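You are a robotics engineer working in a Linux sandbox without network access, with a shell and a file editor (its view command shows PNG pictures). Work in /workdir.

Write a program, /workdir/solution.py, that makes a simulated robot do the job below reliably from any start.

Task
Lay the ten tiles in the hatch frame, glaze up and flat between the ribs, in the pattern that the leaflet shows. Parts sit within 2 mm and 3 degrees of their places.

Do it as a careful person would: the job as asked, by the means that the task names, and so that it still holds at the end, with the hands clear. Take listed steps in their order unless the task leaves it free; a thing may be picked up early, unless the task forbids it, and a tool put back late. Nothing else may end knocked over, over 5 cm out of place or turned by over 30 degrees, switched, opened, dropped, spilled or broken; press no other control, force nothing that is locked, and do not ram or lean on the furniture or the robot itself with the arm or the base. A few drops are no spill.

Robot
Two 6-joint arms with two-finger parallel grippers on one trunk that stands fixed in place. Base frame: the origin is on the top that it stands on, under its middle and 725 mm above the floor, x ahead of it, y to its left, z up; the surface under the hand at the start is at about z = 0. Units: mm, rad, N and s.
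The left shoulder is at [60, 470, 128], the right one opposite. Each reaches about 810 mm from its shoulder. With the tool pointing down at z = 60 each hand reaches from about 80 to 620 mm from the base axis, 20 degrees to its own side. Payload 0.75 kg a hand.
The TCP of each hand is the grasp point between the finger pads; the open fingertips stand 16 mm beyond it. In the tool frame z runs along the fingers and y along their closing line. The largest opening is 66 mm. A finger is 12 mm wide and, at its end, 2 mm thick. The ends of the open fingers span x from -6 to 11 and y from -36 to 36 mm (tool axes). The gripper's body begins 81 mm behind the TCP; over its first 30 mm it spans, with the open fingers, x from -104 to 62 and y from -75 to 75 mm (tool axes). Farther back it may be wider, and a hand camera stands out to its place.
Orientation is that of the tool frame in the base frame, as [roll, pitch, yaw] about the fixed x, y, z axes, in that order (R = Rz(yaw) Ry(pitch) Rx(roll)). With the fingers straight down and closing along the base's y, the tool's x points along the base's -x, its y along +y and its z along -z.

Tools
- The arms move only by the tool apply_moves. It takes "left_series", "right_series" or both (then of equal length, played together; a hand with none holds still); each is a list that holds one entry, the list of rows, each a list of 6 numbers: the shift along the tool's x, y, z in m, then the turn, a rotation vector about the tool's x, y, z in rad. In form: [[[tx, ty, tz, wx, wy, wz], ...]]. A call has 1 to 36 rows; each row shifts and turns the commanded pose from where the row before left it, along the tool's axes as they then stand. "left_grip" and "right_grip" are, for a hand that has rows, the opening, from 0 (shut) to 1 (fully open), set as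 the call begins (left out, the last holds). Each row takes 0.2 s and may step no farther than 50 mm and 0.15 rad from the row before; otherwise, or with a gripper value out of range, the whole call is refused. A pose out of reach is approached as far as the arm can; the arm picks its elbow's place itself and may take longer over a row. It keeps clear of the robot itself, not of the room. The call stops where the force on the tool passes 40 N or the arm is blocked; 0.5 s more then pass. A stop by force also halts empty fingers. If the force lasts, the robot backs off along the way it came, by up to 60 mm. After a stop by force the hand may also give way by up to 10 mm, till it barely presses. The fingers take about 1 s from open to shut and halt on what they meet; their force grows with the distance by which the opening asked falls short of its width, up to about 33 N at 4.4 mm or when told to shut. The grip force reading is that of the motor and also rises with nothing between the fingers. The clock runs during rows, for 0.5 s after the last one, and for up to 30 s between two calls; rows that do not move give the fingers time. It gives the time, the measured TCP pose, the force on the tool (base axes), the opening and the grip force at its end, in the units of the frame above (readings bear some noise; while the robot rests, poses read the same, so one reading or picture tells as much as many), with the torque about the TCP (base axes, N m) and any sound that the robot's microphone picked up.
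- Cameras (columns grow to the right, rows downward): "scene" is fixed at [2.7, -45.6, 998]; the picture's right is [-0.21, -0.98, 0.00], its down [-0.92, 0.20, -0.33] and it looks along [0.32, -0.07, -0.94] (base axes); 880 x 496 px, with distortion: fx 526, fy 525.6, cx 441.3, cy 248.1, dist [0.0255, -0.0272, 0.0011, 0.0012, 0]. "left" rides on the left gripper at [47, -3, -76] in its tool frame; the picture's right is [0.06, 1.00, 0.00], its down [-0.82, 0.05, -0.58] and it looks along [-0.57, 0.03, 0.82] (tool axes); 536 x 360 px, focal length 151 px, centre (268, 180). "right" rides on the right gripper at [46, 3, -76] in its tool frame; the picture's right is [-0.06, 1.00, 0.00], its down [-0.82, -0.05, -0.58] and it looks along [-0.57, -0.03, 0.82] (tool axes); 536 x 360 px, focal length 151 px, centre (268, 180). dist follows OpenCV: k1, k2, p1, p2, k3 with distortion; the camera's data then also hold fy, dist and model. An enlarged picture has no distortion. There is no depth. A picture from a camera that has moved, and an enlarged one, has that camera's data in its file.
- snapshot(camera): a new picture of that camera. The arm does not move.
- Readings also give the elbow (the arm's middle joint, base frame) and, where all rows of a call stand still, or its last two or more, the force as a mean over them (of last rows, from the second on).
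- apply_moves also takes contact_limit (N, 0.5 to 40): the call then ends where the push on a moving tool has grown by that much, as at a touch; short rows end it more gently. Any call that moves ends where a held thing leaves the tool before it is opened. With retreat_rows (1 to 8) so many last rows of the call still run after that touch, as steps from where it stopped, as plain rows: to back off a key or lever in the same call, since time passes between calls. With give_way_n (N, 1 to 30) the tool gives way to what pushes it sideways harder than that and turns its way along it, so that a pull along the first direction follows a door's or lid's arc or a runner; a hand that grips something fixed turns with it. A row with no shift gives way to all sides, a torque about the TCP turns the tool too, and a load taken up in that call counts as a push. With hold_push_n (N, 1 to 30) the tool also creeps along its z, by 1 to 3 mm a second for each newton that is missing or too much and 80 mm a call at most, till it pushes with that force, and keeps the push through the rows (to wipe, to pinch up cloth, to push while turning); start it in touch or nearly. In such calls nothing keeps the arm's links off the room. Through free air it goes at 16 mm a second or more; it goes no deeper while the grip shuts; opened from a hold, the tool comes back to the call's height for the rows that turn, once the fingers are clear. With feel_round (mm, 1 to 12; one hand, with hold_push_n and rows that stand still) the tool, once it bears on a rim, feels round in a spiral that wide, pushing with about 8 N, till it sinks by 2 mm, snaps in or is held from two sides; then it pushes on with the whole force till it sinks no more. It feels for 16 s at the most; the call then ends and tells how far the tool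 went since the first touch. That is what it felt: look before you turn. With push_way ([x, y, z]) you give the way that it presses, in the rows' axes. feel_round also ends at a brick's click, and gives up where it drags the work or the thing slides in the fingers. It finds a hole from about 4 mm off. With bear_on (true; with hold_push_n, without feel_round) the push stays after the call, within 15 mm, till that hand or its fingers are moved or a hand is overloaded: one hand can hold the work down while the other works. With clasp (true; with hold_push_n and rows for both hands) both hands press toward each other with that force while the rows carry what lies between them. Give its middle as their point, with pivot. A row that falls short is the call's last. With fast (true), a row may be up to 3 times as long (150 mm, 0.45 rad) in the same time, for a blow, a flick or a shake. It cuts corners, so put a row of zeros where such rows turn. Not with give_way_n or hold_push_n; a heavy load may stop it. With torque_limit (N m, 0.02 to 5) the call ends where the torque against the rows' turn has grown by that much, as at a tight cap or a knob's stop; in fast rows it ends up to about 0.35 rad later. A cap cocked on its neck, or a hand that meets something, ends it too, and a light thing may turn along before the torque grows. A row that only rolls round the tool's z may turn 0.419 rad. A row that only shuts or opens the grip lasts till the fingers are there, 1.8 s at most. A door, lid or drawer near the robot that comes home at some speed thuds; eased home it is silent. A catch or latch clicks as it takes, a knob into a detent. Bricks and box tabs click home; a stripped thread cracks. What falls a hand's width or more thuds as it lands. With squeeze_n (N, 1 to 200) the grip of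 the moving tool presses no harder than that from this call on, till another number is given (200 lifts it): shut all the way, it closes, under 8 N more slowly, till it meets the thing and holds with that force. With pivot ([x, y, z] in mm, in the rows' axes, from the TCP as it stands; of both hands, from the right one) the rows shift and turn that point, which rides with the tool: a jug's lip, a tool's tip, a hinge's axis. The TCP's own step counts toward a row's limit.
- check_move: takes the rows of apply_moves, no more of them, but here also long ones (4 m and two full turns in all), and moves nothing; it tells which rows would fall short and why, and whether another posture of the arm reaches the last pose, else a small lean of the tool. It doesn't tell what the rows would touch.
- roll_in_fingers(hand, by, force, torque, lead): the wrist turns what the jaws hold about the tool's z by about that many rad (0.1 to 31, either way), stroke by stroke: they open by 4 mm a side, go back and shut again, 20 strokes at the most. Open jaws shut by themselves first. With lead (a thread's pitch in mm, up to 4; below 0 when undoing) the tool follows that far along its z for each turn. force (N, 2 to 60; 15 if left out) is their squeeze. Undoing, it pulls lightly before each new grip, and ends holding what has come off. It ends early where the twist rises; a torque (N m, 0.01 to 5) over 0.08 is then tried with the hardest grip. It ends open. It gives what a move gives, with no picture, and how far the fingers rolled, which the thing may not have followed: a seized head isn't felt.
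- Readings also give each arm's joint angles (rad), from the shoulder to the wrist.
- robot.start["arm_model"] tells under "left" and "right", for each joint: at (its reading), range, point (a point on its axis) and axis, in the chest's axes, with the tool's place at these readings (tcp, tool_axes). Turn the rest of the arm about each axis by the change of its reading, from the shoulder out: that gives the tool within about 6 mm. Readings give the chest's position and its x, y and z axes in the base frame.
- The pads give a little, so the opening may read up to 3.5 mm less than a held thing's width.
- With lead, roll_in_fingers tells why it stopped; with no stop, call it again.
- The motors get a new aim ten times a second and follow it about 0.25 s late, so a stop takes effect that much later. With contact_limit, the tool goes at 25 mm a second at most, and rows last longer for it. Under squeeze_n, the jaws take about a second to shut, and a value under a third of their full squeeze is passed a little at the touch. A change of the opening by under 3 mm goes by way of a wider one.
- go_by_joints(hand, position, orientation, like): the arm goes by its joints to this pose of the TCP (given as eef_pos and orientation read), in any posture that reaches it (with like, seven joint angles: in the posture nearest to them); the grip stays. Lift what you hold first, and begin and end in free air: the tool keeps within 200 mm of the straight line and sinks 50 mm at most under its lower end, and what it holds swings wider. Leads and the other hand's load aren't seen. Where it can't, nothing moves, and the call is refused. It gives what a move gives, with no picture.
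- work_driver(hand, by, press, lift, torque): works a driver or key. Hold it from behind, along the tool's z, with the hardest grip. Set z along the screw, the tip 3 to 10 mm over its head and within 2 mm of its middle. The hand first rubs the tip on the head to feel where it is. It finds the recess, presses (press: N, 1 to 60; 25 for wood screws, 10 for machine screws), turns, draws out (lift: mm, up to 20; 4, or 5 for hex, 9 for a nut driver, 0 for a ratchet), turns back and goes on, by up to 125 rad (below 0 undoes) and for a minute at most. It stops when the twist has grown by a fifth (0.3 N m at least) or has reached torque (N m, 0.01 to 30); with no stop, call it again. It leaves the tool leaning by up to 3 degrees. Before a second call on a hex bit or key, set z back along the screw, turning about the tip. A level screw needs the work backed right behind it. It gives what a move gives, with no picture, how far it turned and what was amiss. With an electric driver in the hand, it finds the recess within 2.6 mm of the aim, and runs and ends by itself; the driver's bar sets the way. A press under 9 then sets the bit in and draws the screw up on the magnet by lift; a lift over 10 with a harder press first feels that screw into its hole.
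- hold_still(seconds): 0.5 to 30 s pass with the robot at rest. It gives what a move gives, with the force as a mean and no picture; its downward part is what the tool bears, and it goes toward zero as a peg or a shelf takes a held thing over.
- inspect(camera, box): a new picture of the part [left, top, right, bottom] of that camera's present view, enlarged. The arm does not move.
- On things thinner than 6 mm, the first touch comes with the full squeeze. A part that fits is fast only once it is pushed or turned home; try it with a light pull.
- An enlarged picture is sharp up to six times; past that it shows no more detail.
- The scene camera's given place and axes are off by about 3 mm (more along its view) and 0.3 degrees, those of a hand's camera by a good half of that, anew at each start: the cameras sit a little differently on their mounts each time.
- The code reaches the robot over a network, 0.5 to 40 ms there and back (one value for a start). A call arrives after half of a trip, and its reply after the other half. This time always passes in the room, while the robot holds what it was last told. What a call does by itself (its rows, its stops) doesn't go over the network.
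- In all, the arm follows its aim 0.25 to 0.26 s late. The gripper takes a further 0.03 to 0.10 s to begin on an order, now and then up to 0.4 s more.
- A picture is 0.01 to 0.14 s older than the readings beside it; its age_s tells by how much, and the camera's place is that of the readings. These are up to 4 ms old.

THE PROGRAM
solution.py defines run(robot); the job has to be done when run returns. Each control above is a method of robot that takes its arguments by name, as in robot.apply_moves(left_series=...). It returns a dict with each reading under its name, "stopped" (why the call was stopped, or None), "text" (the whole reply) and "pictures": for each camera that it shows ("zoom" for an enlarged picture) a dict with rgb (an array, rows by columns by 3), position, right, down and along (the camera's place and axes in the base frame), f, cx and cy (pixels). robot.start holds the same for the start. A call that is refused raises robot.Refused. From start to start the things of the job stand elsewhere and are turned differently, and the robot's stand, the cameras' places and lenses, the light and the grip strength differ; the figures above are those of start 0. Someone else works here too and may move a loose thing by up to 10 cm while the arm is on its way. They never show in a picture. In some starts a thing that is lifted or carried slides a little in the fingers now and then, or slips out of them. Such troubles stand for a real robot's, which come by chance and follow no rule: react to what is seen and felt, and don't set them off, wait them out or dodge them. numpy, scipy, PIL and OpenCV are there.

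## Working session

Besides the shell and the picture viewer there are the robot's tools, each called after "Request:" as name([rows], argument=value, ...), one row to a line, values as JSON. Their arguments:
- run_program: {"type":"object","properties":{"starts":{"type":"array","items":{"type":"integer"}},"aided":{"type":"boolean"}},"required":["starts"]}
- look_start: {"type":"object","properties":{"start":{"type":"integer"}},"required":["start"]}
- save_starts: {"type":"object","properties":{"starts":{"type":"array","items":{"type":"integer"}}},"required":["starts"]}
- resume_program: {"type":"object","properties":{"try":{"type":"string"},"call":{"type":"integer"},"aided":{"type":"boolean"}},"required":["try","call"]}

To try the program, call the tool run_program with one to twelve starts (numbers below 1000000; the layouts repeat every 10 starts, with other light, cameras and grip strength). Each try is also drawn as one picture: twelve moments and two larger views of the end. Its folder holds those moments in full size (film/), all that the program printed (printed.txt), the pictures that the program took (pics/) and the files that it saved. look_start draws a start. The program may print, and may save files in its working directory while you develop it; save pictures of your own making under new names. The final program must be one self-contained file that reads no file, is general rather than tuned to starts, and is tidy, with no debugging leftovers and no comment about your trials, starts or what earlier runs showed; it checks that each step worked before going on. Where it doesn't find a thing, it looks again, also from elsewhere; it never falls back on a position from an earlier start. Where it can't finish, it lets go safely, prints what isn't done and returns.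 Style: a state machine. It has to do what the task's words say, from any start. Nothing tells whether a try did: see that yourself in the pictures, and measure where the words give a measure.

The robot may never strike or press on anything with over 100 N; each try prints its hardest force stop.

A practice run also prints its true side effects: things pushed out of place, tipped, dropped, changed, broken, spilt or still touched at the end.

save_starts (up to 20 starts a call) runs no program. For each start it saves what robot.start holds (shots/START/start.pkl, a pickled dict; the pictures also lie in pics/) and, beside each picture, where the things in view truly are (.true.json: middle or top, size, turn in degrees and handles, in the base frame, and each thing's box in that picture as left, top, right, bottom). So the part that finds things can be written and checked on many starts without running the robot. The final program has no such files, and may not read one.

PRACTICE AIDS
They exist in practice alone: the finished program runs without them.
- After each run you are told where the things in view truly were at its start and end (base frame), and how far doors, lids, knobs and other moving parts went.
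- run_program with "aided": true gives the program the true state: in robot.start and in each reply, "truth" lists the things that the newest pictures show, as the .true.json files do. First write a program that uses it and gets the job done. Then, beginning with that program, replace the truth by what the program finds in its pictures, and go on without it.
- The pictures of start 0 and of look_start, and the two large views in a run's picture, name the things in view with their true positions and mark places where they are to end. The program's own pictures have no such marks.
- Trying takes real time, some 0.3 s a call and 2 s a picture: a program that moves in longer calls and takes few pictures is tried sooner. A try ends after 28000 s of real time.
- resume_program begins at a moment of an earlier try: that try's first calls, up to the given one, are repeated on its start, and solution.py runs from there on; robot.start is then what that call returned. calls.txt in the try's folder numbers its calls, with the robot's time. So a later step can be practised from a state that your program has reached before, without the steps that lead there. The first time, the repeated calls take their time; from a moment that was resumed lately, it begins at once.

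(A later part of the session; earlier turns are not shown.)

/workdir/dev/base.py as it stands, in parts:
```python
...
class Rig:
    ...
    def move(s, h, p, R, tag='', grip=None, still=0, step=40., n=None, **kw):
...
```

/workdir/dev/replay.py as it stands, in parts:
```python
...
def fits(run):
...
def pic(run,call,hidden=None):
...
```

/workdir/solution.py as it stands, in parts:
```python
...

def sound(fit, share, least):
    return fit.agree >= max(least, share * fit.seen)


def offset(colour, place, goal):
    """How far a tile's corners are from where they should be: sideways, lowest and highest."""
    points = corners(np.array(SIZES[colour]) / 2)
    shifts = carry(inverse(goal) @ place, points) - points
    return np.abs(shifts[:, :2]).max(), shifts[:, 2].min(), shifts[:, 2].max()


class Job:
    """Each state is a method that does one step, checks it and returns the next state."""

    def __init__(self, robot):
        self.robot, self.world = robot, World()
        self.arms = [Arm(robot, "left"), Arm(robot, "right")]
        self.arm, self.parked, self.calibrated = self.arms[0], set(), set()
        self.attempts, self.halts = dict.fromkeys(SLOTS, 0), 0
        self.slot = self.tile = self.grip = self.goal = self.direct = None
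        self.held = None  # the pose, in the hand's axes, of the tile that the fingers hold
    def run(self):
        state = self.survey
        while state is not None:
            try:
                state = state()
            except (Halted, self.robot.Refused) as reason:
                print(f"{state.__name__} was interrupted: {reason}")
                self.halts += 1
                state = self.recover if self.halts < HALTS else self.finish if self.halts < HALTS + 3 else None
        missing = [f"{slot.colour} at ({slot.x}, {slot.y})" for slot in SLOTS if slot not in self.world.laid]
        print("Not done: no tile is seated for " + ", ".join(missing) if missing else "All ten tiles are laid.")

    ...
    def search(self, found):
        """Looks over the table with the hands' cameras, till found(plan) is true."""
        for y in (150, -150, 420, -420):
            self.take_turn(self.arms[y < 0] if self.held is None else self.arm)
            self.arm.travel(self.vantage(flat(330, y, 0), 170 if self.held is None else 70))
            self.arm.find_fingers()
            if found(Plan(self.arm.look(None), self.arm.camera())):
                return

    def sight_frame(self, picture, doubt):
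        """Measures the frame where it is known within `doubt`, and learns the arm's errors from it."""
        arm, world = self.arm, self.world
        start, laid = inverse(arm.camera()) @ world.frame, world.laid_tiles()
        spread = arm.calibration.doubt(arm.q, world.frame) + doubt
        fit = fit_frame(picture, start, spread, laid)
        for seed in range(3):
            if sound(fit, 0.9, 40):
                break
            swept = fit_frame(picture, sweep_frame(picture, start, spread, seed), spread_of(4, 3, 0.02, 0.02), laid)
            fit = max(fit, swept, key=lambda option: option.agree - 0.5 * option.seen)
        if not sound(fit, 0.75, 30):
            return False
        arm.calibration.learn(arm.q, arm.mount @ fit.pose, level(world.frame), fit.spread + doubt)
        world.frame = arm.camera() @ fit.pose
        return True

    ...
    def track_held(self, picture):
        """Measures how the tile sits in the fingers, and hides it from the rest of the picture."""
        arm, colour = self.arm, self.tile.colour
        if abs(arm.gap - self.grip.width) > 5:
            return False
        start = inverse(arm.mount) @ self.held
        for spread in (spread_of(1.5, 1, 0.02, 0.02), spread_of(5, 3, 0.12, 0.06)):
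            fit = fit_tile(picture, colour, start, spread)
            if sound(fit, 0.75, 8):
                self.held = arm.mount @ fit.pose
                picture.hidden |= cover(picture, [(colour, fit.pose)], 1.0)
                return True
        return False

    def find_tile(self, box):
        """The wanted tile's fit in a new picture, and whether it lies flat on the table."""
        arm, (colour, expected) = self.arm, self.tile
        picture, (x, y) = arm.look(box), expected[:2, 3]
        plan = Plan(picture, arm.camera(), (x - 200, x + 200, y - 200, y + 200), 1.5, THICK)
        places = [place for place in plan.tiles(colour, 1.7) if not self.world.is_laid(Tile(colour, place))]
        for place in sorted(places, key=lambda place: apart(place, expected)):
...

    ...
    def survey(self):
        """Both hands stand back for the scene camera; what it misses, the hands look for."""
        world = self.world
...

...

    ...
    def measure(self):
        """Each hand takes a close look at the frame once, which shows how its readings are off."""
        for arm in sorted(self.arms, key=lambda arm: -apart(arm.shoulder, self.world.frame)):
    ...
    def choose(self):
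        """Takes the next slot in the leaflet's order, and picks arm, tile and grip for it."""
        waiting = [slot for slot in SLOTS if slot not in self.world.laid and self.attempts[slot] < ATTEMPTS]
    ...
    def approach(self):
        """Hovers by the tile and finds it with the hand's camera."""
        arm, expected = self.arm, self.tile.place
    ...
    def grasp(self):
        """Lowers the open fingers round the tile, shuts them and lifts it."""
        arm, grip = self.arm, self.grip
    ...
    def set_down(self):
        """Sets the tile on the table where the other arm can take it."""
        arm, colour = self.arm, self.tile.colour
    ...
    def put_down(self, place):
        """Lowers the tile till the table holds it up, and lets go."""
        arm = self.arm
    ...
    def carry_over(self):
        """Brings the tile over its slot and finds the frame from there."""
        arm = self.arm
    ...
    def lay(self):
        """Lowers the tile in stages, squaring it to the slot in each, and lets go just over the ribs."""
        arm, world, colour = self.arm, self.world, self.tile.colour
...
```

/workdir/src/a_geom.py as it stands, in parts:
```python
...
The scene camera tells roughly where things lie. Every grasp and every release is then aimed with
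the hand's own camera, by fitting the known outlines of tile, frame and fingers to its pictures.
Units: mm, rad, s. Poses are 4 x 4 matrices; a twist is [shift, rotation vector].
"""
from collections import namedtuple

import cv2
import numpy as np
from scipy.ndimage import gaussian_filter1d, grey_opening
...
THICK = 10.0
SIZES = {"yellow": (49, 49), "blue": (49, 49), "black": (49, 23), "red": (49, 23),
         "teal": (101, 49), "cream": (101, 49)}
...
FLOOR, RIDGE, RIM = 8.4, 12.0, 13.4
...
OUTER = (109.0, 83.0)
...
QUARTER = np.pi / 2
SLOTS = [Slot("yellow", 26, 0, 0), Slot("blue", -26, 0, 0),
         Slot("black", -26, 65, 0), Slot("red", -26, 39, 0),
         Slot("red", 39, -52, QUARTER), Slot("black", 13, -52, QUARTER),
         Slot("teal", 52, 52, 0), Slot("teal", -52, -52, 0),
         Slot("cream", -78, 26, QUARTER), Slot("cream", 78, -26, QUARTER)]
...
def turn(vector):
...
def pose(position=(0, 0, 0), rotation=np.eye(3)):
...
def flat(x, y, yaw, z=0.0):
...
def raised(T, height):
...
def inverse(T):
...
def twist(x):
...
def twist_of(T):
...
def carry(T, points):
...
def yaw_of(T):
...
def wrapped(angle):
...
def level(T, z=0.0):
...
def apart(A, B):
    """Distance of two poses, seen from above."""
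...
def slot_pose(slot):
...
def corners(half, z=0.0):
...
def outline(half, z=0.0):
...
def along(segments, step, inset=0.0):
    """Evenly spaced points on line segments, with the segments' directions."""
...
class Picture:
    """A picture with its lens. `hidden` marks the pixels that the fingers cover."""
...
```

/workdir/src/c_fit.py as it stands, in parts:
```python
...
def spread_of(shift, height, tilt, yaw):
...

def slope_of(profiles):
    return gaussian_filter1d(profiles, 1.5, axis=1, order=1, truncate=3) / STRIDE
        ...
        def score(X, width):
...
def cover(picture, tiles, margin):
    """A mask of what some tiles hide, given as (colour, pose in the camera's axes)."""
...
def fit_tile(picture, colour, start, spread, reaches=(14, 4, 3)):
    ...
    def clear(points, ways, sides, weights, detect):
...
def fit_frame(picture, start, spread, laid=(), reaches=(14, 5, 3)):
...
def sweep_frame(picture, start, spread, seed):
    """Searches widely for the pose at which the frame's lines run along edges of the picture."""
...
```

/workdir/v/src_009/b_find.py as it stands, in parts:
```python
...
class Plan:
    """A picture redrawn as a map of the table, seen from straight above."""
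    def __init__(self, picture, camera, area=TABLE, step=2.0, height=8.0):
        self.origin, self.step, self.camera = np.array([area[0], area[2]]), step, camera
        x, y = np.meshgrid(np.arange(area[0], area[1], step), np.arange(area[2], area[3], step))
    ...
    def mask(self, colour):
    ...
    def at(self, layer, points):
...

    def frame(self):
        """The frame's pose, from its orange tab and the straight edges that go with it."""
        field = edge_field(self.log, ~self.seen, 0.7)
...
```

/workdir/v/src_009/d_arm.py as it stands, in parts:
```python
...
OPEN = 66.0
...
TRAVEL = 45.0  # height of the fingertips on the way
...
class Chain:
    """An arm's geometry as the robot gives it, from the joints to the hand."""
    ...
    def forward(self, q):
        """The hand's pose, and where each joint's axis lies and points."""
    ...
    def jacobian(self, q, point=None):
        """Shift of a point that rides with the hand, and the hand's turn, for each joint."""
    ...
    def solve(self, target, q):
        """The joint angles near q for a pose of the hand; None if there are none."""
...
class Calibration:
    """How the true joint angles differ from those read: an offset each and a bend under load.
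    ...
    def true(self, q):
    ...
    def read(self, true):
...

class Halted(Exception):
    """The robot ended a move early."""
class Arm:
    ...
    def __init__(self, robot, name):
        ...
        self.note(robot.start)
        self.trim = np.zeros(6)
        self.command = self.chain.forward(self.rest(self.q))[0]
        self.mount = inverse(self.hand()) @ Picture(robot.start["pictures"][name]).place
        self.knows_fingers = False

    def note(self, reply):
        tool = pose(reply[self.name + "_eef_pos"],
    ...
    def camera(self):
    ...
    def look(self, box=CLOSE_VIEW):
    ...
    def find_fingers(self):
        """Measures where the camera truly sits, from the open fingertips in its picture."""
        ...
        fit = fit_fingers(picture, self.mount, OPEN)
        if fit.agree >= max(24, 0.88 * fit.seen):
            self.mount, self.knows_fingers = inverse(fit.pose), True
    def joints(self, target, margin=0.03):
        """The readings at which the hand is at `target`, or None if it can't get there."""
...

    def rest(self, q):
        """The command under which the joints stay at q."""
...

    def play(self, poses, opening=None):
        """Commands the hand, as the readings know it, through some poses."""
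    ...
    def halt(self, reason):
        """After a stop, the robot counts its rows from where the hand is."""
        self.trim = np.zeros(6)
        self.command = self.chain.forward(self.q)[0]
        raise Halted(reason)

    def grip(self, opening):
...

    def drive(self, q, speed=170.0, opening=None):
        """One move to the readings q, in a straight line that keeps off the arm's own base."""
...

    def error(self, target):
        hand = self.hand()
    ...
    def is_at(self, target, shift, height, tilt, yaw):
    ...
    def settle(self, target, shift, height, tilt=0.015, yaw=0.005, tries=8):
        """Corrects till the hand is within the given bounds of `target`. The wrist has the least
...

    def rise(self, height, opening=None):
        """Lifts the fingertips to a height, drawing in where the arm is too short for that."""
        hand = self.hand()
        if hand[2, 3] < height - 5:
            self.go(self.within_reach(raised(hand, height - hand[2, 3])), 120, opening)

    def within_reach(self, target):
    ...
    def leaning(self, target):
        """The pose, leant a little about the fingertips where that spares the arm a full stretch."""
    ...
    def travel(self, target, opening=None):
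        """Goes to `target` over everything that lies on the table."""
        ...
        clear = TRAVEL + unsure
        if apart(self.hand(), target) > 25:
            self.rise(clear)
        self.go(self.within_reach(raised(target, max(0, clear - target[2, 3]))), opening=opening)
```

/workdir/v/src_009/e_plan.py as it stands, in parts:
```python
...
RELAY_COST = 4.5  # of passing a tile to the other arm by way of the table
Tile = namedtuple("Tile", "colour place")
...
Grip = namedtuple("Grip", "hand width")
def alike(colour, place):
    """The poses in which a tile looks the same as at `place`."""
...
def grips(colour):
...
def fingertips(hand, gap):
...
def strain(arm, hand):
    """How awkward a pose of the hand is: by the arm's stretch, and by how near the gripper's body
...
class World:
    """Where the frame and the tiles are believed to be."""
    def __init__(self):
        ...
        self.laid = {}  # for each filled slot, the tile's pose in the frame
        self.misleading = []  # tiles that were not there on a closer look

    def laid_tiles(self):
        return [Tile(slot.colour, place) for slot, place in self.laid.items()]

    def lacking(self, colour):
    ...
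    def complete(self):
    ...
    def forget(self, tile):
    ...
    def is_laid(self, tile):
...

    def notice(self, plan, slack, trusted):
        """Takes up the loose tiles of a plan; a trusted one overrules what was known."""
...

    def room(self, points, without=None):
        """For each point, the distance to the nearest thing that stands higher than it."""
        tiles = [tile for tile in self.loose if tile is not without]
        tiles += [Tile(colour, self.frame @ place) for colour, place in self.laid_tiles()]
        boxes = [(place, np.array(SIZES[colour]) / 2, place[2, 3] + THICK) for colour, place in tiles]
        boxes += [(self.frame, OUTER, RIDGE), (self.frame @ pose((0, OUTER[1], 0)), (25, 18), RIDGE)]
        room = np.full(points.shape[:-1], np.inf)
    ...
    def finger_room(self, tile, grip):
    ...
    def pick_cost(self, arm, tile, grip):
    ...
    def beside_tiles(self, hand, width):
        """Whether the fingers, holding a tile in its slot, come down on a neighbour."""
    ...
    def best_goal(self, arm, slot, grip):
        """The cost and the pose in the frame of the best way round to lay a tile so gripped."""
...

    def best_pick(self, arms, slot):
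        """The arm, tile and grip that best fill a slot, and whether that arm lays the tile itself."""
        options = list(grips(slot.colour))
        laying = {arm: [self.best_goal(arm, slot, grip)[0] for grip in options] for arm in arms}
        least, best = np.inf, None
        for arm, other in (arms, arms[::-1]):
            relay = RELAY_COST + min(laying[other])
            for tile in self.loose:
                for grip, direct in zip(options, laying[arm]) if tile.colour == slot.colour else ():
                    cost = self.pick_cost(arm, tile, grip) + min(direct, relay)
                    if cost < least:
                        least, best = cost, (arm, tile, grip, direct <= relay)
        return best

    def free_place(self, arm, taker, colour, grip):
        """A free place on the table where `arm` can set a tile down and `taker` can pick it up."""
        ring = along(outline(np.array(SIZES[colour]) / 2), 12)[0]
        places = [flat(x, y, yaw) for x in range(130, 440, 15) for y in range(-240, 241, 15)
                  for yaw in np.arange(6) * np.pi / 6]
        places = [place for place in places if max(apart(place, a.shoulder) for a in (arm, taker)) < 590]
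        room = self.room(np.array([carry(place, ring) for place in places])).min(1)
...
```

```bash
cd /workdir; python3 - <<'E'
p='src/d_arm.py'; s=open(p).read()
a=s.index('class Halted'); b=s.index('    def note(self, reply):')
s=s[:a]+'''class Friction:
    """How far each joint comes to rest from its command. A Kalman filter learns it move by move.

    Its state is, in groups of six: the error of the commanded pose as it is kept here; each joint's
    sag under load; its dead band; the band's growth with load; its overshoot after a long way;
    and a remainder that holds only nearby."""

    NOISE = np.radians([0.1, 0.18, 0.25, 0.1, 0.14, 0.14])
    NEARBY = np.radians(0.15)

    def __init__(self, chain):
        self.chain, self.pivot = chain, None
        self.state = np.radians([[0] * 6, [0, 1.45, 0.9, 0, 0, 0], [0.16, 0.57, 0.55, 0.13, 0.15, 0.12],
                                 [0, 0.66, 0, 0, 0, 0], [0, 0.07, 0.15, 0, 0, 0], [0] * 6]).ravel()
        self.spread = np.diag(np.radians([[0] * 6, [0, 0.2, 0.5, 0, 0, 0], [0.04, 0.15, 0.1, 0.04, 0.04, 0.04],
                                          [0, 0.2, 0, 0, 0, 0], [0.05, 0.1, 0.1, 0.05, 0.05, 0.05],
                                          [0.15] * 6]).ravel() ** 2)

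    def terms(self, q, change):
        load, way = self.chain.load(q), np.clip(change / np.radians(0.02), -1, 1)
        parts = (load, -way, -way * np.abs(load), np.tanh(change / 0.1), np.ones(6))
        return np.hstack([np.diag(part) for part in parts])

    def command(self, q, change=np.zeros(6)):
        """The command that ends a change of the joints at q; without a change, that keeps them there."""
        return q - self.terms(q, change) @ self.state[6:]

    def doubt_command(self, hand, shift):
        self.pivot = hand[:3, 3]
        self.spread[:6], self.spread[:, :6] = 0, 0
        self.spread[:6, :6] = spread_of(shift, shift, 0.003 * shift, 0.003 * shift)

    def learn(self, start, q, end):
        """A move from `start` to q ended at `end`. Gives the correction of the commanded pose."""
        change, miss = q - start, end - q
        kept = np.r_[np.ones(30), np.full(6, np.exp(-np.abs(change).max() / 0.7 - 0.03))]
        self.state = self.state * kept
        self.spread = self.spread * np.outer(kept, kept) + np.diag(1 - kept ** 2) * self.NEARBY ** 2
        moved = (end - start) * np.sign(change) > np.radians(0.03)
        used = (np.abs(change) > np.radians(0.02)) & (moved | (miss * change < 0))
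        H = np.hstack([np.linalg.pinv(self.chain.jacobian(q, self.pivot)[1]), self.terms(q, change)])[used]
        S = H @ self.spread @ H.T + np.diag(self.NOISE[used] ** 2)
        S += np.diag(np.maximum(0, miss[used] ** 2 / 6 - np.diag(S)))
        gain = self.spread @ H.T @ np.linalg.inv(S)
        self.state, self.spread = self.state + gain @ miss[used], self.spread - gain @ H @ self.spread
        correction = pose(self.pivot) @ twist(self.state[:6]) @ pose(-self.pivot)
        self.state[:6] = 0
        return correction


class Halted(Exception):
    """The robot ended a move early."""


class Arm:
    """Moves one hand to poses in the base frame, and takes its pictures.

    The joints stick: each trails its command by a band of friction. A move therefore aims that
    far past its end and then relaxes to the middle of the band, where the joint stays put."""

    def __init__(self, robot, name):
        self.robot, self.name = robot, name
        self.chain = Chain(robot.start, name)
        self.calibration, self.friction = Calibration(self.chain), Friction(self.chain)
        self.shoulder = pose(self.chain.points[1])
        self.note(robot.start)
        self.command = self.chain.forward(self.friction.command(self.q))[0]
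        self.friction.doubt_command(self.command, 3.0)
        self.mount = inverse(self.hand()) @ Picture(robot.start["pictures"][name]).place
        self.knows_fingers = False

'''+s[b:]
a=s.index('    def rest(self, q):'); b=s.index('    def play(')
s=s[:a]+s[b:]
s=s.replace('''        self.trim = np.zeros(6)
        self.command = self.chain.forward(self.q)[0]
        raise Halted(reason)''','''        self.command = self.chain.forward(self.q)[0]
        self.friction.doubt_command(self.command, 7.0)
        raise Halted(reason)''')
a=s.index('    def drive('); b=s.index('    def error(')
s=s[:a]+'''    def way_to(self, q, speed):
        """Commands that lead to the readings q in a straight line that keeps off the arm's own base."""
        change = q - self.q
        ends = [self.chain.forward(k)[0] for k in (self.q, q)]
        length = np.linalg.norm(ends[1][:3, 3] - ends[0][:3, 3])
        count = int(max(length / speed, np.abs(change).max() / 0.55) * 1.25 / 0.2) + 1
        least = min(250, *(apart(end, self.shoulder) for end in ends))
        poses = []
        for share in np.sin(np.arange(1, count + 1) / count * np.pi / 2) ** 1.5:
            between = self.q + share * change
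            position = ends[0][:3, 3] + share * (ends[1][:3, 3] - ends[0][:3, 3])
            outward = position[:2] - self.shoulder[:2, 3]
            position[:2] += outward * max(0, least / np.linalg.norm(outward) - 1)
            aim = self.chain.forward(self.friction.command(between, change))[0]
            aim[:3, 3] += position - self.chain.forward(between)[0][:3, 3]
            poses.append(aim)
        return poses + poses[-1:]

    def drive(self, q, speed=170.0, opening=None, touching=False):
        start = self.q
        self.play(self.way_to(q, speed) + [self.chain.forward(self.friction.command(q))[0]], opening)
        if np.linalg.norm((self.chain.forward(self.q)[0] - self.chain.forward(q)[0])[:3, 3]) > 40:
            self.halt("the arm fell short")
        if not touching:
            self.command = self.friction.learn(start, q, self.q) @ self.command

    def aim(self, target):
        q = self.joints(target)
        if q is None:
            raise Halted("out of reach")
        return q

    def go(self, target, speed=170.0, opening=None, touching=False):
        self.drive(self.aim(target), speed, opening, touching)

    def rub(self, target, strokes):
        """Presses on the way to `target` and swings the wrist, which draws the fingertips about."""
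        q = self.aim(target)
        pressing = self.friction.command(q, q - self.q)
        J = self.chain.jacobian(self.calibration.true(q))[1][:2, 3:5]
        swings = [np.r_[0, 0, 0, np.linalg.solve(J, stroke), 0] for stroke in strokes]
        self.play(self.way_to(q, 20) + [self.chain.forward(pressing + swing)[0] for swing in swings])

'''+s[b:]
s=s.replace("if fit.agree >= max(24, 0.88 * fit.seen):","if sound(fit, 0.88, 30):")
s=s.replace('''        if apart(self.hand(), target) > 25:
            self.rise(clear)''','''        if apart(self.hand(), target) > 25:
            self.rise(clear, 8)''')
s=s.replace('''    def rise(self, height, opening=None):
        """Lifts the fingertips to a height, drawing in where the arm is too short for that."""
        hand = self.hand()
        if hand[2, 3] < height - 5:
            self.go(self.within_reach(raised(hand, height - hand[2, 3])), 120, opening)
''','''    def rise(self, height, leeway=4.0):
        """Lifts the fingertips to a height, drawing in where the arm is too short for that."""
        hand = self.hand()
        if hand[2, 3] < height - leeway:
            self.go(self.within_reach(raised(hand, height - hand[2, 3])), 120)
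''')
open(p,'w').write(s)

p='src/c_fit.py'; s=open(p).read()
s=s.replace('''def slope_of(profiles):''','''def sound(fit, share, least):
    return fit.agree >= max(least, share * fit.seen)


def merit(fit):
    return fit.agree - 0.6 * fit.seen


def surprise(T, expected, spread):
    """The squared distance of a pose from the one expected, in units of its covariance."""
    error = twist_of(inverse(expected) @ T)
    return error @ np.linalg.solve(spread, error)


def slope_of(profiles):''')
open(p,'w').write(s)

p='src/b_find.py'; s=open(p).read()
s=s.replace('''    def frame(self):
        """The frame's pose''','''    def share(self, colour, place):
        """How much of a tile at `place` would show its colour, of all that is seen of it."""
        points = carry(place, np.vstack([along(outline(np.array(SIZES[colour]) * k), 4)[0] for k in (0.2, 0.4)]))
        return self.at(self.mask(colour), points).sum() / max(8, self.at(self.seen, points).sum())

    def guesses(self, colour, known):
        """Poses at which a tile best covers what shows of its colour, apart from the `known` tiles.
        This also finds one that gleams, is cut off or lies against others."""
        def box(tile, place, margin):
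            points = carry(place, corners(np.array(SIZES[tile]) / 2 + margin))[:, :2]
            return np.round(points / self.step).astype(np.int32)

        layer = np.where(self.seen, self.mask(colour), 0.3).astype(np.float32)
        for other, place in known:
            if other == colour:
                cv2.fillConvexPoly(layer, box(other, pose((*-self.origin, 0)) @ place, 2), 0.2)
        reach, scores = int(70 / self.step), []
        yaws = np.arange(24) * np.pi / 24
        for yaw in yaws:
            inner, outer = (cv2.fillConvexPoly(np.zeros((2 * reach + 1,) * 2, np.float32),
                                               box(colour, flat(0, 0, yaw), margin) + reach, 1) for margin in (0, 9))
            scores.append(cv2.filter2D(layer, -1, inner / inner.sum() - (outer - inner) / (outer - inner).sum()))
        best, found = np.max(scores, 0), []
        while best.max() > 0.33 and len(found) < 3:
            row, column = np.unravel_index(best.argmax(), best.shape)
            yaw = yaws[np.argmax([score[row, column] for score in scores])]
            found.append(flat(*(self.origin + self.step * np.array([column, row])), yaw, self.height - THICK))
            cv2.circle(best, (int(column), int(row)), int(0.6 * SIZES[colour][0] / self.step), 0, -1)
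        return found

    def frame(self):
        """The frame's pose''')
s=s.replace("self.origin, self.step, self.camera = np.array([area[0], area[2]]), step, camera","self.origin, self.step = np.array([area[0], area[2]]), step\n        self.camera, self.height = camera, height")
open(p,'w').write(s)

p='src/e_plan.py'; s=open(p).read()
s=s.replace('''    def notice(self''','''    def others(self, tile):
        """All tiles but one, loose or laid, in the base frame."""
        return ([other for other in self.loose if other is not tile]
                + [Tile(colour, self.frame @ place) for colour, place in self.laid_tiles()])

    def is_astray(self, tile):
        """Whether a loose tile lies on the frame or on another tile."""
        return tile.place[2, 3] > 6 or (np.abs((inverse(self.frame) @ tile.place)[:2, 3]) < OUTER).all()

    def blocks(self, tile, slot):
        points = along(outline(np.array(SIZES[tile.colour]) / 2 - 3), 8)[0]
        points = carry(inverse(self.frame @ slot_pose(slot)) @ tile.place, points)
        return self.is_astray(tile) and (np.abs(points[:, :2]) < np.array(SIZES[slot.colour]) / 2).all(1).any()

    def notice(self''')
s=s.replace('''        tiles = [tile for tile in self.loose if tile is not without]
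        tiles += [Tile(colour, self.frame @ place) for colour, place in self.laid_tiles()]
        boxes = [(place, np.array(SIZES[colour]) / 2, place[2, 3] + THICK) for colour, place in tiles]
''','''        boxes = [(place, np.array(SIZES[colour]) / 2, place[2, 3] + THICK) for colour, place in self.others(without)]
''')
a=s.index('    def best_pick('); b=s.index('    def free_place(')
s=s[:a]+'''    def best_pick(self, arms, slot):
        """The arm, tile and grip that best fill or clear a slot, and whether that arm lays the tile."""
        tiles = [tile for tile in self.loose if self.blocks(tile, slot)]
        tiles = tiles or [tile for tile in self.loose if tile.colour == slot.colour]
        laying = {arm: [self.best_goal(arm, slot, grip)[0] for grip in grips(slot.colour)] for arm in arms}
        least, best = np.inf, None
        for arm, other in (arms, arms[::-1]):
            relay = RELAY_COST + min(laying[other])
            for tile in tiles:
                for k, grip in enumerate(grips(tile.colour)):
                    direct = laying[arm][k] if tile.colour == slot.colour else np.inf
                    cost = (self.pick_cost(arm, tile, grip) + min(direct, relay) - 30 * self.is_astray(tile)
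                            + sum(failed is arm and apart(hand, tile.place) < 25
                                  and (tile.place @ grip.hand)[:3, 0] @ hand[:3, 0] > 0.9
                                  for failed, hand in self.failed_grips) * 4)
                    if cost < least:
                        least, best = cost, (arm, tile, grip, direct <= relay)
        return best

'''+s[b:]
s=s.replace('''closer look

''','''closer look
        self.failed_grips = []  # the arm and its hand's pose for each pick that came to nothing

''')
open(p,'w').write(s)
E
cat > src/f_job.py <<'E'


# ---------------------------------------------------------------- the state machine

ATTEMPTS = 12  # picks and searches for one slot
MENDS = 4  # rubs on a tile that doesn't lie flat, before it is taken out again
HALTS = 40
TRACKED = spread_of(0.7, 0.5, 0.003, 0.004)  # doubt in a pose that was measured a moment ago
SEATED = spread_of(0.35, 0.05, 0.001, 0.008)  # of a tile that lies between its ribs
# Of a tile in the fingers, in the hand's axes: as it was gripped, and after it has slid.
GRIPPED = np.diag([0.5, 0.3, 0.4, 0.006, 0.012, 0.008]) ** 2
SLID = np.diag([5, 0.4, 2.5, 0.01, 0.15, 0.01]) ** 2


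def offset(colour, place, goal):
    """How far a tile's corners are from where they should be: sideways, lowest and highest."""
    points = corners(np.array(SIZES[colour]) / 2)
    shifts = carry(inverse(goal) @ place, points) - points
    return np.abs(shifts[:, :2]).max(), shifts[:, 2].min(), shifts[:, 2].max()


def between_fingers(picture, colour):
    """The picture for a tile between the fingers: its edge shows against them, unless it is black."""
    picture = copy(picture)
    picture.hidden = picture.hidden & (colour == "black")
    return picture


class Job:
    """Each state is a method that does one step, checks it and returns the next state."""

    def __init__(self, robot):
        self.robot, self.world = robot, World()
        self.arms = [Arm(robot, "left"), Arm(robot, "right")]
        self.arm, self.parked, self.calibrated = self.arms[0], set(), set()
        self.attempts, self.halts, self.mends = dict.fromkeys(SLOTS, 0), 0, 0
        self.doubtful = set()  # filled slots whose tiles were not seen to lie flat
        self.reviewed = False
        self.slot = self.tile = self.tile_spread = self.grip = self.direct = None
        self.goal = self.landed = None  # in the frame: where the tile should lie, and where it does
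        self.held = self.gripped = None  # the held tile's pose in the hand's axes: now, and at first

    def run(self):
        state = self.survey
        while state is not None:
            try:
                state = state()
            except (Halted, self.robot.Refused) as reason:
                print(f"{state.__name__} was interrupted: {reason}")
                self.halts += 1
                state = self.recover if self.halts < HALTS else self.finish if self.halts < HALTS + 3 else None
        missing = [f"{slot.colour} at ({slot.x}, {slot.y})" for slot in SLOTS
                   if slot not in self.world.laid or slot in self.doubtful]
        print("Not done: no tile is seated for " + ", ".join(missing) if missing else "All ten tiles are laid.")

    def try_again(self):
        self.attempts[self.slot] += 1
        return self.attempts[self.slot] < ATTEMPTS

    # ---- arms

    def other(self):
        return self.arms[1 - self.arms.index(self.arm)]

    def park(self, arm):
        if arm not in self.parked:
            height = 220 if self.held is None or arm is not self.arm else TRAVEL
            arm.travel(flat(300, 1.1 * arm.shoulder[1, 3], np.pi, height))
            self.parked.add(arm)

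    def take_turn(self, arm):
        self.arm = arm
        self.park(self.other())
        self.parked.discard(arm)

    def vantage(self, point, height, swings=(0.5, -0.5, 1.0, -1.0)):
        """A pose from which the hand's camera looks down at a point."""
        yaw = np.arctan2(*(point[:2, 3] - self.arm.shoulder[:2, 3])[::-1])
        views = [self.arm.within_reach(flat(*point[:2, 3], yaw + swing, height) @ pose((-35, 0, 0)))
                 for swing in swings]
        return min(views, key=lambda view: strain(self.arm, view))

    def slant_views(self, place):
        """Two poses from which the camera looks across a tile from opposite corners."""
        pairs = []
        for yaw in np.arange(0.5, 4) * QUARTER + yaw_of(place):
            wanted = [flat(*place[:2, 3], yaw, TRAVEL) @ pose((-28, side, 0)) for side in (-55, 55)]
            views = [self.arm.within_reach(view) for view in wanted]
            cost = sum(strain(self.arm, view) + apart(view, wish) / 2 for view, wish in zip(views, wanted))
            pairs.append((cost + abs(wrapped(yaw - yaw_of(self.arm.hand()))), views))
        return min(pairs, key=lambda pair: pair[0])[1]

    def put_down(self, place):
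        """Lowers the tile till the table holds it up, and lets go."""
        arm = self.arm
        arm.go(raised(place, 8) @ inverse(self.held), 70)
        for height in (-3, -6, -9, -12):
            target = raised(place, height) @ inverse(self.held)
            arm.go(target, 20, touching=True)
            if arm.error(target)[2] < -3.5:
                break
        self.held = None
        arm.grip(self.grip.width + 14)
        arm.rise(TRAVEL)

    # ---- looking

    def scene_plan(self):
        picture = Picture(self.robot.snapshot(camera="scene")["pictures"]["scene"])
        return Plan(picture, picture.place)

    def plan_round(self, picture, place):
        x, y, z = place[:3, 3]
        return Plan(picture, self.arm.camera(), (x - 200, x + 200, y - 200, y + 200), 1.5, z + THICK)

    def search(self, found):
        """Looks over the table with the hands' cameras, till found(plan) is true."""
        for x, y in ((380, 450), (400, 170), (220, 130), (220, -130), (400, -170), (380, -450)):
            self.take_turn(self.arms[y < 0] if self.held is None else self.arm)
            self.arm.travel(self.vantage(flat(x, y, 0), 170 if self.held is None else 70))
            self.arm.find_fingers()
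            if found(Plan(self.arm.look(None), self.arm.camera())):
                return

    def sight_frame(self, picture, doubt):
        """Measures the frame where it is known within `doubt`, and learns the arm's errors from it."""
        arm, world = self.arm, self.world
        start, laid = inverse(arm.camera()) @ world.frame, world.laid_tiles()
        spread = arm.calibration.doubt(arm.q, world.frame) + doubt
        fit = fit_frame(picture, start, spread, laid)
        for seed in range(3):
            if sound(fit, 0.87, 40):
                break
            swept = sweep_frame(picture, start, spread, seed)
            fit = max(fit, fit_frame(picture, swept, spread_of(4, 3, 0.02, 0.02), laid), key=merit)
        if not sound(fit, 0.72, 30):
            return False
        arm.calibration.learn(arm.q, arm.mount @ fit.pose, level(world.frame), fit.spread + doubt)
        world.frame = arm.camera() @ fit.pose
        return True

    def track_frame(self, picture, way=0.0):
        """Measures the frame again after the hand has gone a short way."""
        arm, world = self.arm, self.world
        start, spread = inverse(arm.camera()) @ world.frame, TRACKED * (1 + way / 60) ** 2
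        fit = fit_frame(picture, start, spread, world.laid_tiles(), (9, 4, 3))
        if not sound(fit, 0.7, 18):
            return self.sight_frame(picture, spread_of(3, 0.1, 0.001, 0.02))
        world.frame = arm.camera() @ fit.pose
        return True

    def track_held(self, picture):
        """Measures how the tile sits in the fingers, and hides it from the rest of the picture."""
        arm, colour = self.arm, self.tile.colour
        if abs(arm.gap - self.grip.width) > 5:
            return False
        start, axes = inverse(arm.mount) @ self.gripped, np.kron(np.eye(2), self.gripped[:3, :3])
        firm, slid = (fit_tile(between_fingers(picture, colour), colour, start, axes.T @ spread @ axes, reaches)
                      for spread, reaches in ((GRIPPED, (5, 3)), (SLID, (16, 4, 3))))
        has_slid = merit(slid) > merit(firm) - 1 and surprise(slid.pose, start, axes.T @ GRIPPED @ axes + slid.spread) > 14
        fit = slid if has_slid else firm
        if not sound(fit, 0.5, 7):
            return False
        self.held = arm.mount @ fit.pose
        self.gripped = self.held if has_slid else self.gripped
        picture.hidden |= cover(picture, [(colour, fit.pose)], 1.0)
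        return True

    def find_tile(self):
        """The wanted tile's fit in a new picture, and whether it lies flat on the table."""
        arm, world, (colour, expected) = self.arm, self.world, self.tile
        picture = arm.look()
        plan, options = self.plan_round(picture, expected), []
        guesses = sorted(plan.guesses(colour, world.others(self.tile)), key=lambda guess: apart(guess, expected))
        for place in guesses[:2] + [expected]:
            place = max(alike(colour, place), key=lambda option: option[:3, 0] @ expected[:3, 0])
            doubt = arm.calibration.doubt(arm.q, place) + spread_of(4, 0.1, 0.001, 0.08)
            ray = arm.camera()[:3, 3] - carry(place, (0, 0, THICK))
            for height in (0, 5, 12, 19):
                start = inverse(arm.camera()) @ pose(ray * (height - place[2, 3]) / ray[2]) @ level(place, place[2, 3])
                fit = fit_tile(picture, colour, start, doubt + spread_of(2, 4, 0.15, 0) * (height > 0), (16, 6, 3))
                seen = arm.camera() @ fit.pose
                if not sound(fit, 0.62, 14) or plan.share(colour, seen) < 0.25 or world.is_laid(Tile(colour, seen)):
                    continue
                on_table = height == 0 and world.room(level(seen)[:3, 3], self.tile) > 5
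                if on_table and sound(fit, 0.9, 20):
                    return fit, True
                options.append((merit(fit) + on_table * (2 + 0.08 * fit.seen), fit, on_table))
        return max(options, key=lambda option: option[0])[1:] if options else (None, False)

    def track_tile(self):
        arm, (colour, place) = self.arm, self.tile
        fit = fit_tile(between_fingers(arm.look(), colour), colour, inverse(arm.camera()) @ place,
                       self.tile_spread + spread_of(1.5, 0.5, 0.004, 0.015))
        if sound(fit, 0.5, 9):
            self.update_tile(arm.camera() @ fit.pose, fit.spread)
        return sound(fit, 0.5, 9)

    def update_tile(self, place, spread=None):
        self.world.forget(self.tile)
        self.tile, self.tile_spread = Tile(self.tile.colour, place), spread
        self.world.loose.append(self.tile)

    # ---- states

    def survey(self):
        """Both hands stand back for the scene camera; what it misses, the hands look for."""
        world = self.world
        for arm in sorted(self.arms, key=lambda arm: apart(arm.hand(), arm.shoulder)):
            arm.find_fingers()
            self.park(arm)
        plans, before = [self.scene_plan()], world.frame
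        world.frame, world.loose = plans[0].frame(), []
        world.notice(plans[0], 1.0, trusted=True)

        def found(plan):
            plans.append(plan)
            world.frame = plan.frame() if world.frame is None else world.frame
            world.notice(plan, 1.7, trusted=False)
            return world.complete()

        if not world.complete():
            self.search(found)
        world.frame = before if world.frame is None else world.frame
        if world.frame is None:
            return self.finish
        for colour, plan in product(SIZES, plans):
            if sum(tile.colour == colour for tile in world.loose) < world.lacking(colour):
                world.loose += world.guess(plan, colour)[:1]
        return self.measure

    def measure(self):
        """Each hand takes a close look at the frame once, which shows how its readings are off."""
        for arm in sorted(self.arms, key=lambda arm: -apart(arm.shoulder, self.world.frame)):
            if arm not in self.calibrated:
                self.take_turn(arm)
                arm.travel(self.vantage(self.world.frame, 110))
                self.sight_frame(arm.look(), spread_of(6, 0.1, 0.001, 0.025))
                self.calibrated.add(arm)
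        return self.choose

    def choose(self):
        """Takes the next slot in the leaflet's order, and picks arm, tile and grip for it."""
        waiting = [slot for slot in SLOTS if slot not in self.world.laid and self.attempts[slot] < ATTEMPTS]
        if not waiting:
            return self.review
        self.slot, self.goal = waiting[0], None
        self.attempts[self.slot] += 1
        best = self.world.best_pick(self.arms, self.slot)
        if best is None:
            self.attempts[self.slot] += 3
            return self.survey
        arm, self.tile, self.grip, self.direct = best
        self.take_turn(arm)
        return self.approach

    def approach(self):
        """Hovers by the tile and finds it with the hand's camera."""
        arm, (colour, expected) = self.arm, self.tile
        behind = 8 if SIZES[colour][0] > OPEN else 22
        arm.travel(level(expected @ self.grip.hand, TRAVEL + expected[2, 3]) @ pose((-behind, 0, 0)), OPEN)
        arm.find_fingers()
        fit, on_table = self.find_tile()
        if fit is None:
            self.world.misleading.append(self.tile)
            return self.seek_tile
        seen = arm.camera() @ fit.pose
        moved = apart(seen, expected) > 30 or abs(wrapped(yaw_of(seen) - yaw_of(expected))) > 0.25
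        if on_table:
            doubt = spread_of(60, 0.1, 0.001, 0.5) if moved else spread_of(9, 0.1, 0.001, 0.05)
            arm.calibration.learn(arm.q, arm.mount @ fit.pose, level(seen if moved else expected), fit.spread + doubt)
        self.update_tile(arm.camera() @ fit.pose, fit.spread)
        moved |= abs(self.tile.place[2, 3] - expected[2, 3]) > 6
        return self.choose if moved or np.isinf(self.world.pick_cost(arm, self.tile, self.grip)) else self.grasp

    def seek_tile(self):
        """The tile was moved or has fallen: looks round from higher up."""
        arm, world, (colour, place) = self.arm, self.world, self.tile
        world.forget(self.tile)
        for swings in ((0.5, -0.5), (2.1, -2.1)):
            arm.travel(self.vantage(place, 150, swings), OPEN)
            found = world.guess(self.plan_round(arm.look(None), level(place, 4)), colour)
            if found:
                world.loose.append(found[0])
                return self.choose
        return self.survey

    def grasp(self):
        """Lowers the open fingers round the tile, shuts them and lifts it."""
        arm, grip, world = self.arm, self.grip, self.world
        opening = grip.width + 2 * np.clip(world.finger_room(self.tile, grip) - 4, 2.5, 7.5)
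        slack = min(1.5, (opening - grip.width) / 5)

        def target(height):
            return arm.leaning(raised(self.tile.place @ grip.hand, height))

        def lower(height, leeway):
            arm.go(target(height), 70 if height else 30, opening)
            for _ in range(4):
                if not self.track_tile():
                    return False
                if arm.is_at(target(height), slack, leeway, 0.025, 0.02):
                    return True
                arm.settle(target(height), 0.8 * slack, 0.8 * leeway, 0.02, 0.015, tries=4)
            return arm.is_at(target(height), 2 * slack, 2 * leeway, 0.05, 0.05)

        if lower(14, 2.5) and lower(0, 0.7):
            arm.grip(0)
            if abs(arm.gap - grip.width) < 5:
                held = inverse(arm.hand()) @ self.tile.place
                squared = turn(np.cross(held[:3, :3] @ grip.hand[:3, 1], (0, 1, 0))) @ held[:3, :3]
                self.held = self.gripped = pose(held[:3, 3] * (1, 0, 1), squared)
                world.forget(self.tile)
                arm.rise(TRAVEL + self.tile.place[2, 3] / 2)
                return self.carry_over if self.direct else self.set_down
            arm.grip(opening)
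        world.failed_grips.append((arm, target(0)))
        arm.rise(TRAVEL)
        return self.choose

    def held_grip(self):
        return Grip(inverse(self.held), self.grip.width)

    def set_down(self):
        """Sets the tile on the table where the other arm can take it."""
        arm, world, colour = self.arm, self.world, self.tile.colour
        self.parked.discard(arm)
        places = (world.free_place(arm, taker, colour, self.held_grip()) for taker in (self.other(), arm))
        place = next((place for place in places if place is not None), level(self.tile.place))
        arm.travel(raised(place, 10) @ inverse(self.held))
        self.track_held(arm.look())
        if abs(arm.gap - self.grip.width) > 5:
            return self.recover
        self.put_down(place)
        self.update_tile(place)
        return self.choose

    def carry_over(self):
        """Brings the tile over its slot and finds the frame from there."""
        arm = self.arm
        self.parked.discard(arm)
        cost, goal = self.world.best_goal(arm, self.slot, self.held_grip())
        if np.isinf(cost):
            return self.set_down
        self.goal = goal
        arm.travel(raised(self.world.frame @ goal, 40) @ inverse(self.held))
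        picture = arm.look()
        if not self.track_held(picture):
            return self.recover
        return self.lay if self.sight_frame(picture, spread_of(4, 0.1, 0.001, 0.02)) else self.seek_frame

    def seek_frame(self):
        """The frame is not under the hand: steps aside and looks for it."""
        world = self.world

        def found(plan):
            frame = plan.frame()
            world.frame = world.frame if frame is None else frame
            return frame is not None

        if not self.try_again():
            return self.set_down
        self.park(self.arm)
        if not found(self.scene_plan()):
            self.search(found)
        return self.carry_over

    def lay(self):
        """Lowers the tile in stages, squaring it to the slot in each, and lets go just over the ribs."""
        arm, world, colour = self.arm, self.world, self.tile.colour
        hand, lowest = self.goal @ inverse(self.held), RIDGE - FLOOR + 0.6
        if world.beside_tiles(world.frame @ hand, self.grip.width):
            lowest = max(lowest, FLOOR + THICK + 1.0 - fingertips(hand, self.grip.width)[:, 2].min())

        def target(height):
            return world.frame @ raised(self.goal, height) @ inverse(self.held)

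        for height, sideways, leeway in ((15, 1.4, 2.0), (lowest, 0.6, 1.2)):
            arm.go(target(height), 60 if height > 12 else 25)
            for _ in range(9):
                picture = arm.look()
                if not self.track_held(picture):
                    return self.recover
                if not self.track_frame(picture):
                    arm.rise(TRAVEL)
                    return self.seek_frame
                off, low, high = offset(colour, inverse(world.frame) @ arm.hand() @ self.held, self.goal)
                if high < 2.4 or off < sideways and (low + high) / 2 < height + leeway:
                    break
                arm.settle(target(height), 0.65 * sideways, leeway, tries=5)
            else:
                if off > 2 * sideways:
                    arm.rise(TRAVEL)
                    return self.carry_over if self.try_again() else self.set_down
        self.held, self.mends = None, 0
        world.laid[self.slot] = self.goal
        self.doubtful.add(self.slot)
        arm.grip(self.grip.width + 7)
        return self.check

    def check(self):
        """Looks from two sides whether the tile has come to lie flat between its ribs."""
        arm, world, colour = self.arm, self.world, self.slot.colour
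        arm.rise(TRAVEL - 5)
        del world.laid[self.slot]
        place, spread, sights = self.goal, spread_of(2, 2, 0.1, 0.04), 0
        try:
            for view in self.slant_views(world.frame @ self.goal):
                way = apart(view, arm.hand())
                arm.go(view, 120, OPEN)
                picture = arm.look()
                rest = copy(picture)
                rest.hidden = rest.hidden | cover(rest, [(colour, inverse(arm.camera()) @ world.frame @ place)], 2.5)
                if self.track_frame(rest, way):
                    frame = inverse(arm.camera()) @ world.frame
                    fit = fit_tile(picture, colour, frame @ place, spread + spread_of(0.15, 0.15, 0.002, 0.002))
                    if sound(fit, 0.6, 10):
                        place, spread, sights = inverse(frame) @ fit.pose, fit.spread, sights + 1
        finally:
            world.laid[self.slot] = self.goal
        self.landed = place
        if sights == 2 and surprise(place, self.goal, spread + SEATED) < 12:
            error = twist_of(inverse(self.goal) @ place)
            world.laid[self.slot] = self.goal @ twist(SEATED @ np.linalg.solve(spread + SEATED, error))
            self.doubtful.discard(self.slot)
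        elif self.mends < MENDS:
            return self.mend
        world.notice(self.scene_plan(), 1.0, trusted=True)
        return self.choose

    def mend(self):
        """Presses on a tile that rides on a rib and rubs it toward its place, till it drops in."""
        arm, frame = self.arm, self.world.frame
        self.mends += 1
        top = frame @ self.landed @ pose((0, 0, THICK))
        hand = min((arm.leaning(flat(*top[:2, 3], yaw_of(arm.hand()) + k * QUARTER / 2, top[2, 3])) for k in range(-3, 4)),
                   key=lambda hand: strain(arm, raised(hand, 10)) + abs(wrapped(yaw_of(hand) - yaw_of(arm.hand()))))
        arm.go(arm.within_reach(raised(hand, 20)), 120, 0)
        arm.go(raised(hand, 5), 40)
        arm.settle(raised(hand, 5), 2.0, 2.0, 0.05, 0.2, tries=3)
        back = (frame @ self.goal - frame @ self.landed)[:2, 3]
        angles = np.arctan2(back[1], back[0]) + np.arange(17) * np.pi / 4
        sizes = np.linspace(1, 0.3, len(angles)) * (4 + 2 * self.mends)
        arm.rub(raised(hand, -5), [*(back + sizes[:, None] * np.c_[np.cos(angles), np.sin(angles)]), back])
        arm.go(raised(hand, 12), 60, touching=True)
        return self.check

    def recover(self):
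        """After a stop or a lost tile: goes on with what the fingers still hold, else looks for it."""
        arm, was_held = self.arm, self.held
        self.parked.clear()
        arm.play([arm.command] * 6)
        if was_held is not None and abs(arm.gap - self.grip.width) < 5:
            arm.rise(TRAVEL)
            return self.carry_over if self.direct and self.try_again() and self.track_held(arm.look()) else self.set_down
        self.held = None
        if was_held is not None:
            self.update_tile(level(arm.hand() @ was_held))
        arm.rise(TRAVEL)
        arm.grip(OPEN)
        return self.survey if was_held is None else self.seek_tile

    def review(self):
        return self.finish

    def finish(self):
        for arm in self.arms:
            self.park(arm)
        return None


def run(robot):
    Job(robot).run()
E
python3 - <<'E'
p='/workdir/src/a_geom.py'; s=open(p).read()
s=s.replace("from collections import namedtuple\n","from collections import namedtuple\nfrom copy import copy\nfrom itertools import product\n"); open(p,'w').write(s)
p='/workdir/src/e_plan.py'; s=open(p).read()
s=s.replace('''    def room(self''','''    def guess(self, plan, colour):
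        """Tiles that a plan may show besides those known, short of those that misled before."""
        return [Tile(colour, place) for place in plan.guesses(colour, self.others(None))
                if sum(other.colour == colour and apart(other.place, place) < 20 for other in self.misleading) < 2]

    def room(self'''); open(p,'w').write(s)
E
cd dev; cat > t.py <<'E'
from replay import *; import time
# guesses in approach pictures
for run in ['009_start2','009_start7']:
    done=set(); ok=0; n=0; t0=time.time()
    for e in fits(run):
        if e['name']!='fit_tile' or e['state']!='approach' or e['call'] in done: continue
        done.add(e['call']); c,st,spread=e['args'][:3]; p=pic(run,e['call'],e['hidden'])
        cam=inverse(st); pl=Plan(p,cam,(-200,200,-200,200),1.5,THICK); g=pl.guesses(c,[])
        d=[(round(apart(x,np.eye(4))),round(np.degrees(yaw_of(x)))) for x in g]; n+=1
        if not d or d[0][0]>6 or len(d)>1: print(run,e['call'],c,d,'share %.2f'%pl.share(c,np.eye(4)))
    print(n,(time.time()-t0)/n)
E
python3 t.py
```

```text
009_start2 487 teal [(7, 0)] share 1.00
009_start2 622 cream [(13, 0), (228, 0)] share 0.74
009_start2 641 cream [(11, 0)] share 0.77
009_start2 677 cream [(10, 0)] share 0.77
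009_start2 690 cream [(7, 0)] share 0.76
34 0.13071187804726994
009_start7 201 black [(1, 0), (214, 38)] share 1.00
009_start7 246 red [(1, 0), (157, 22)] share 1.00
009_start7 425 black [(1, 0), (135, 90)] share 1.00
009_start7 449 black [(1, 0), (62, 98), (76, 90)] share 1.00
009_start7 454 black [(1, 0), (59, 98), (71, 90)] share 1.00
009_start7 459 black [(1, 0), (61, 90), (73, 90)] share 1.00
009_start7 464 black [(1, 0), (62, 98), (74, 90)] share 1.00
009_start7 469 black [(1, 0), (61, 90), (73, 98)] share 1.00
009_start7 474 black [(2, 0), (61, 98), (74, 90)] share 1.00
009_start7 479 black [(1, 0), (61, 98), (73, 90)] share 1.00
009_start7 655 teal [(7, 0)] share 1.00
009_start7 780 cream [(7, 0)] share 0.97
009_start7 1052 cream [(7, 0)] share 0.66
009_start7 1055 cream [(7, 0)] share 0.63
009_start7 1058 cream [(7, 0)] share 0.63
60 0.10964971383412679
```

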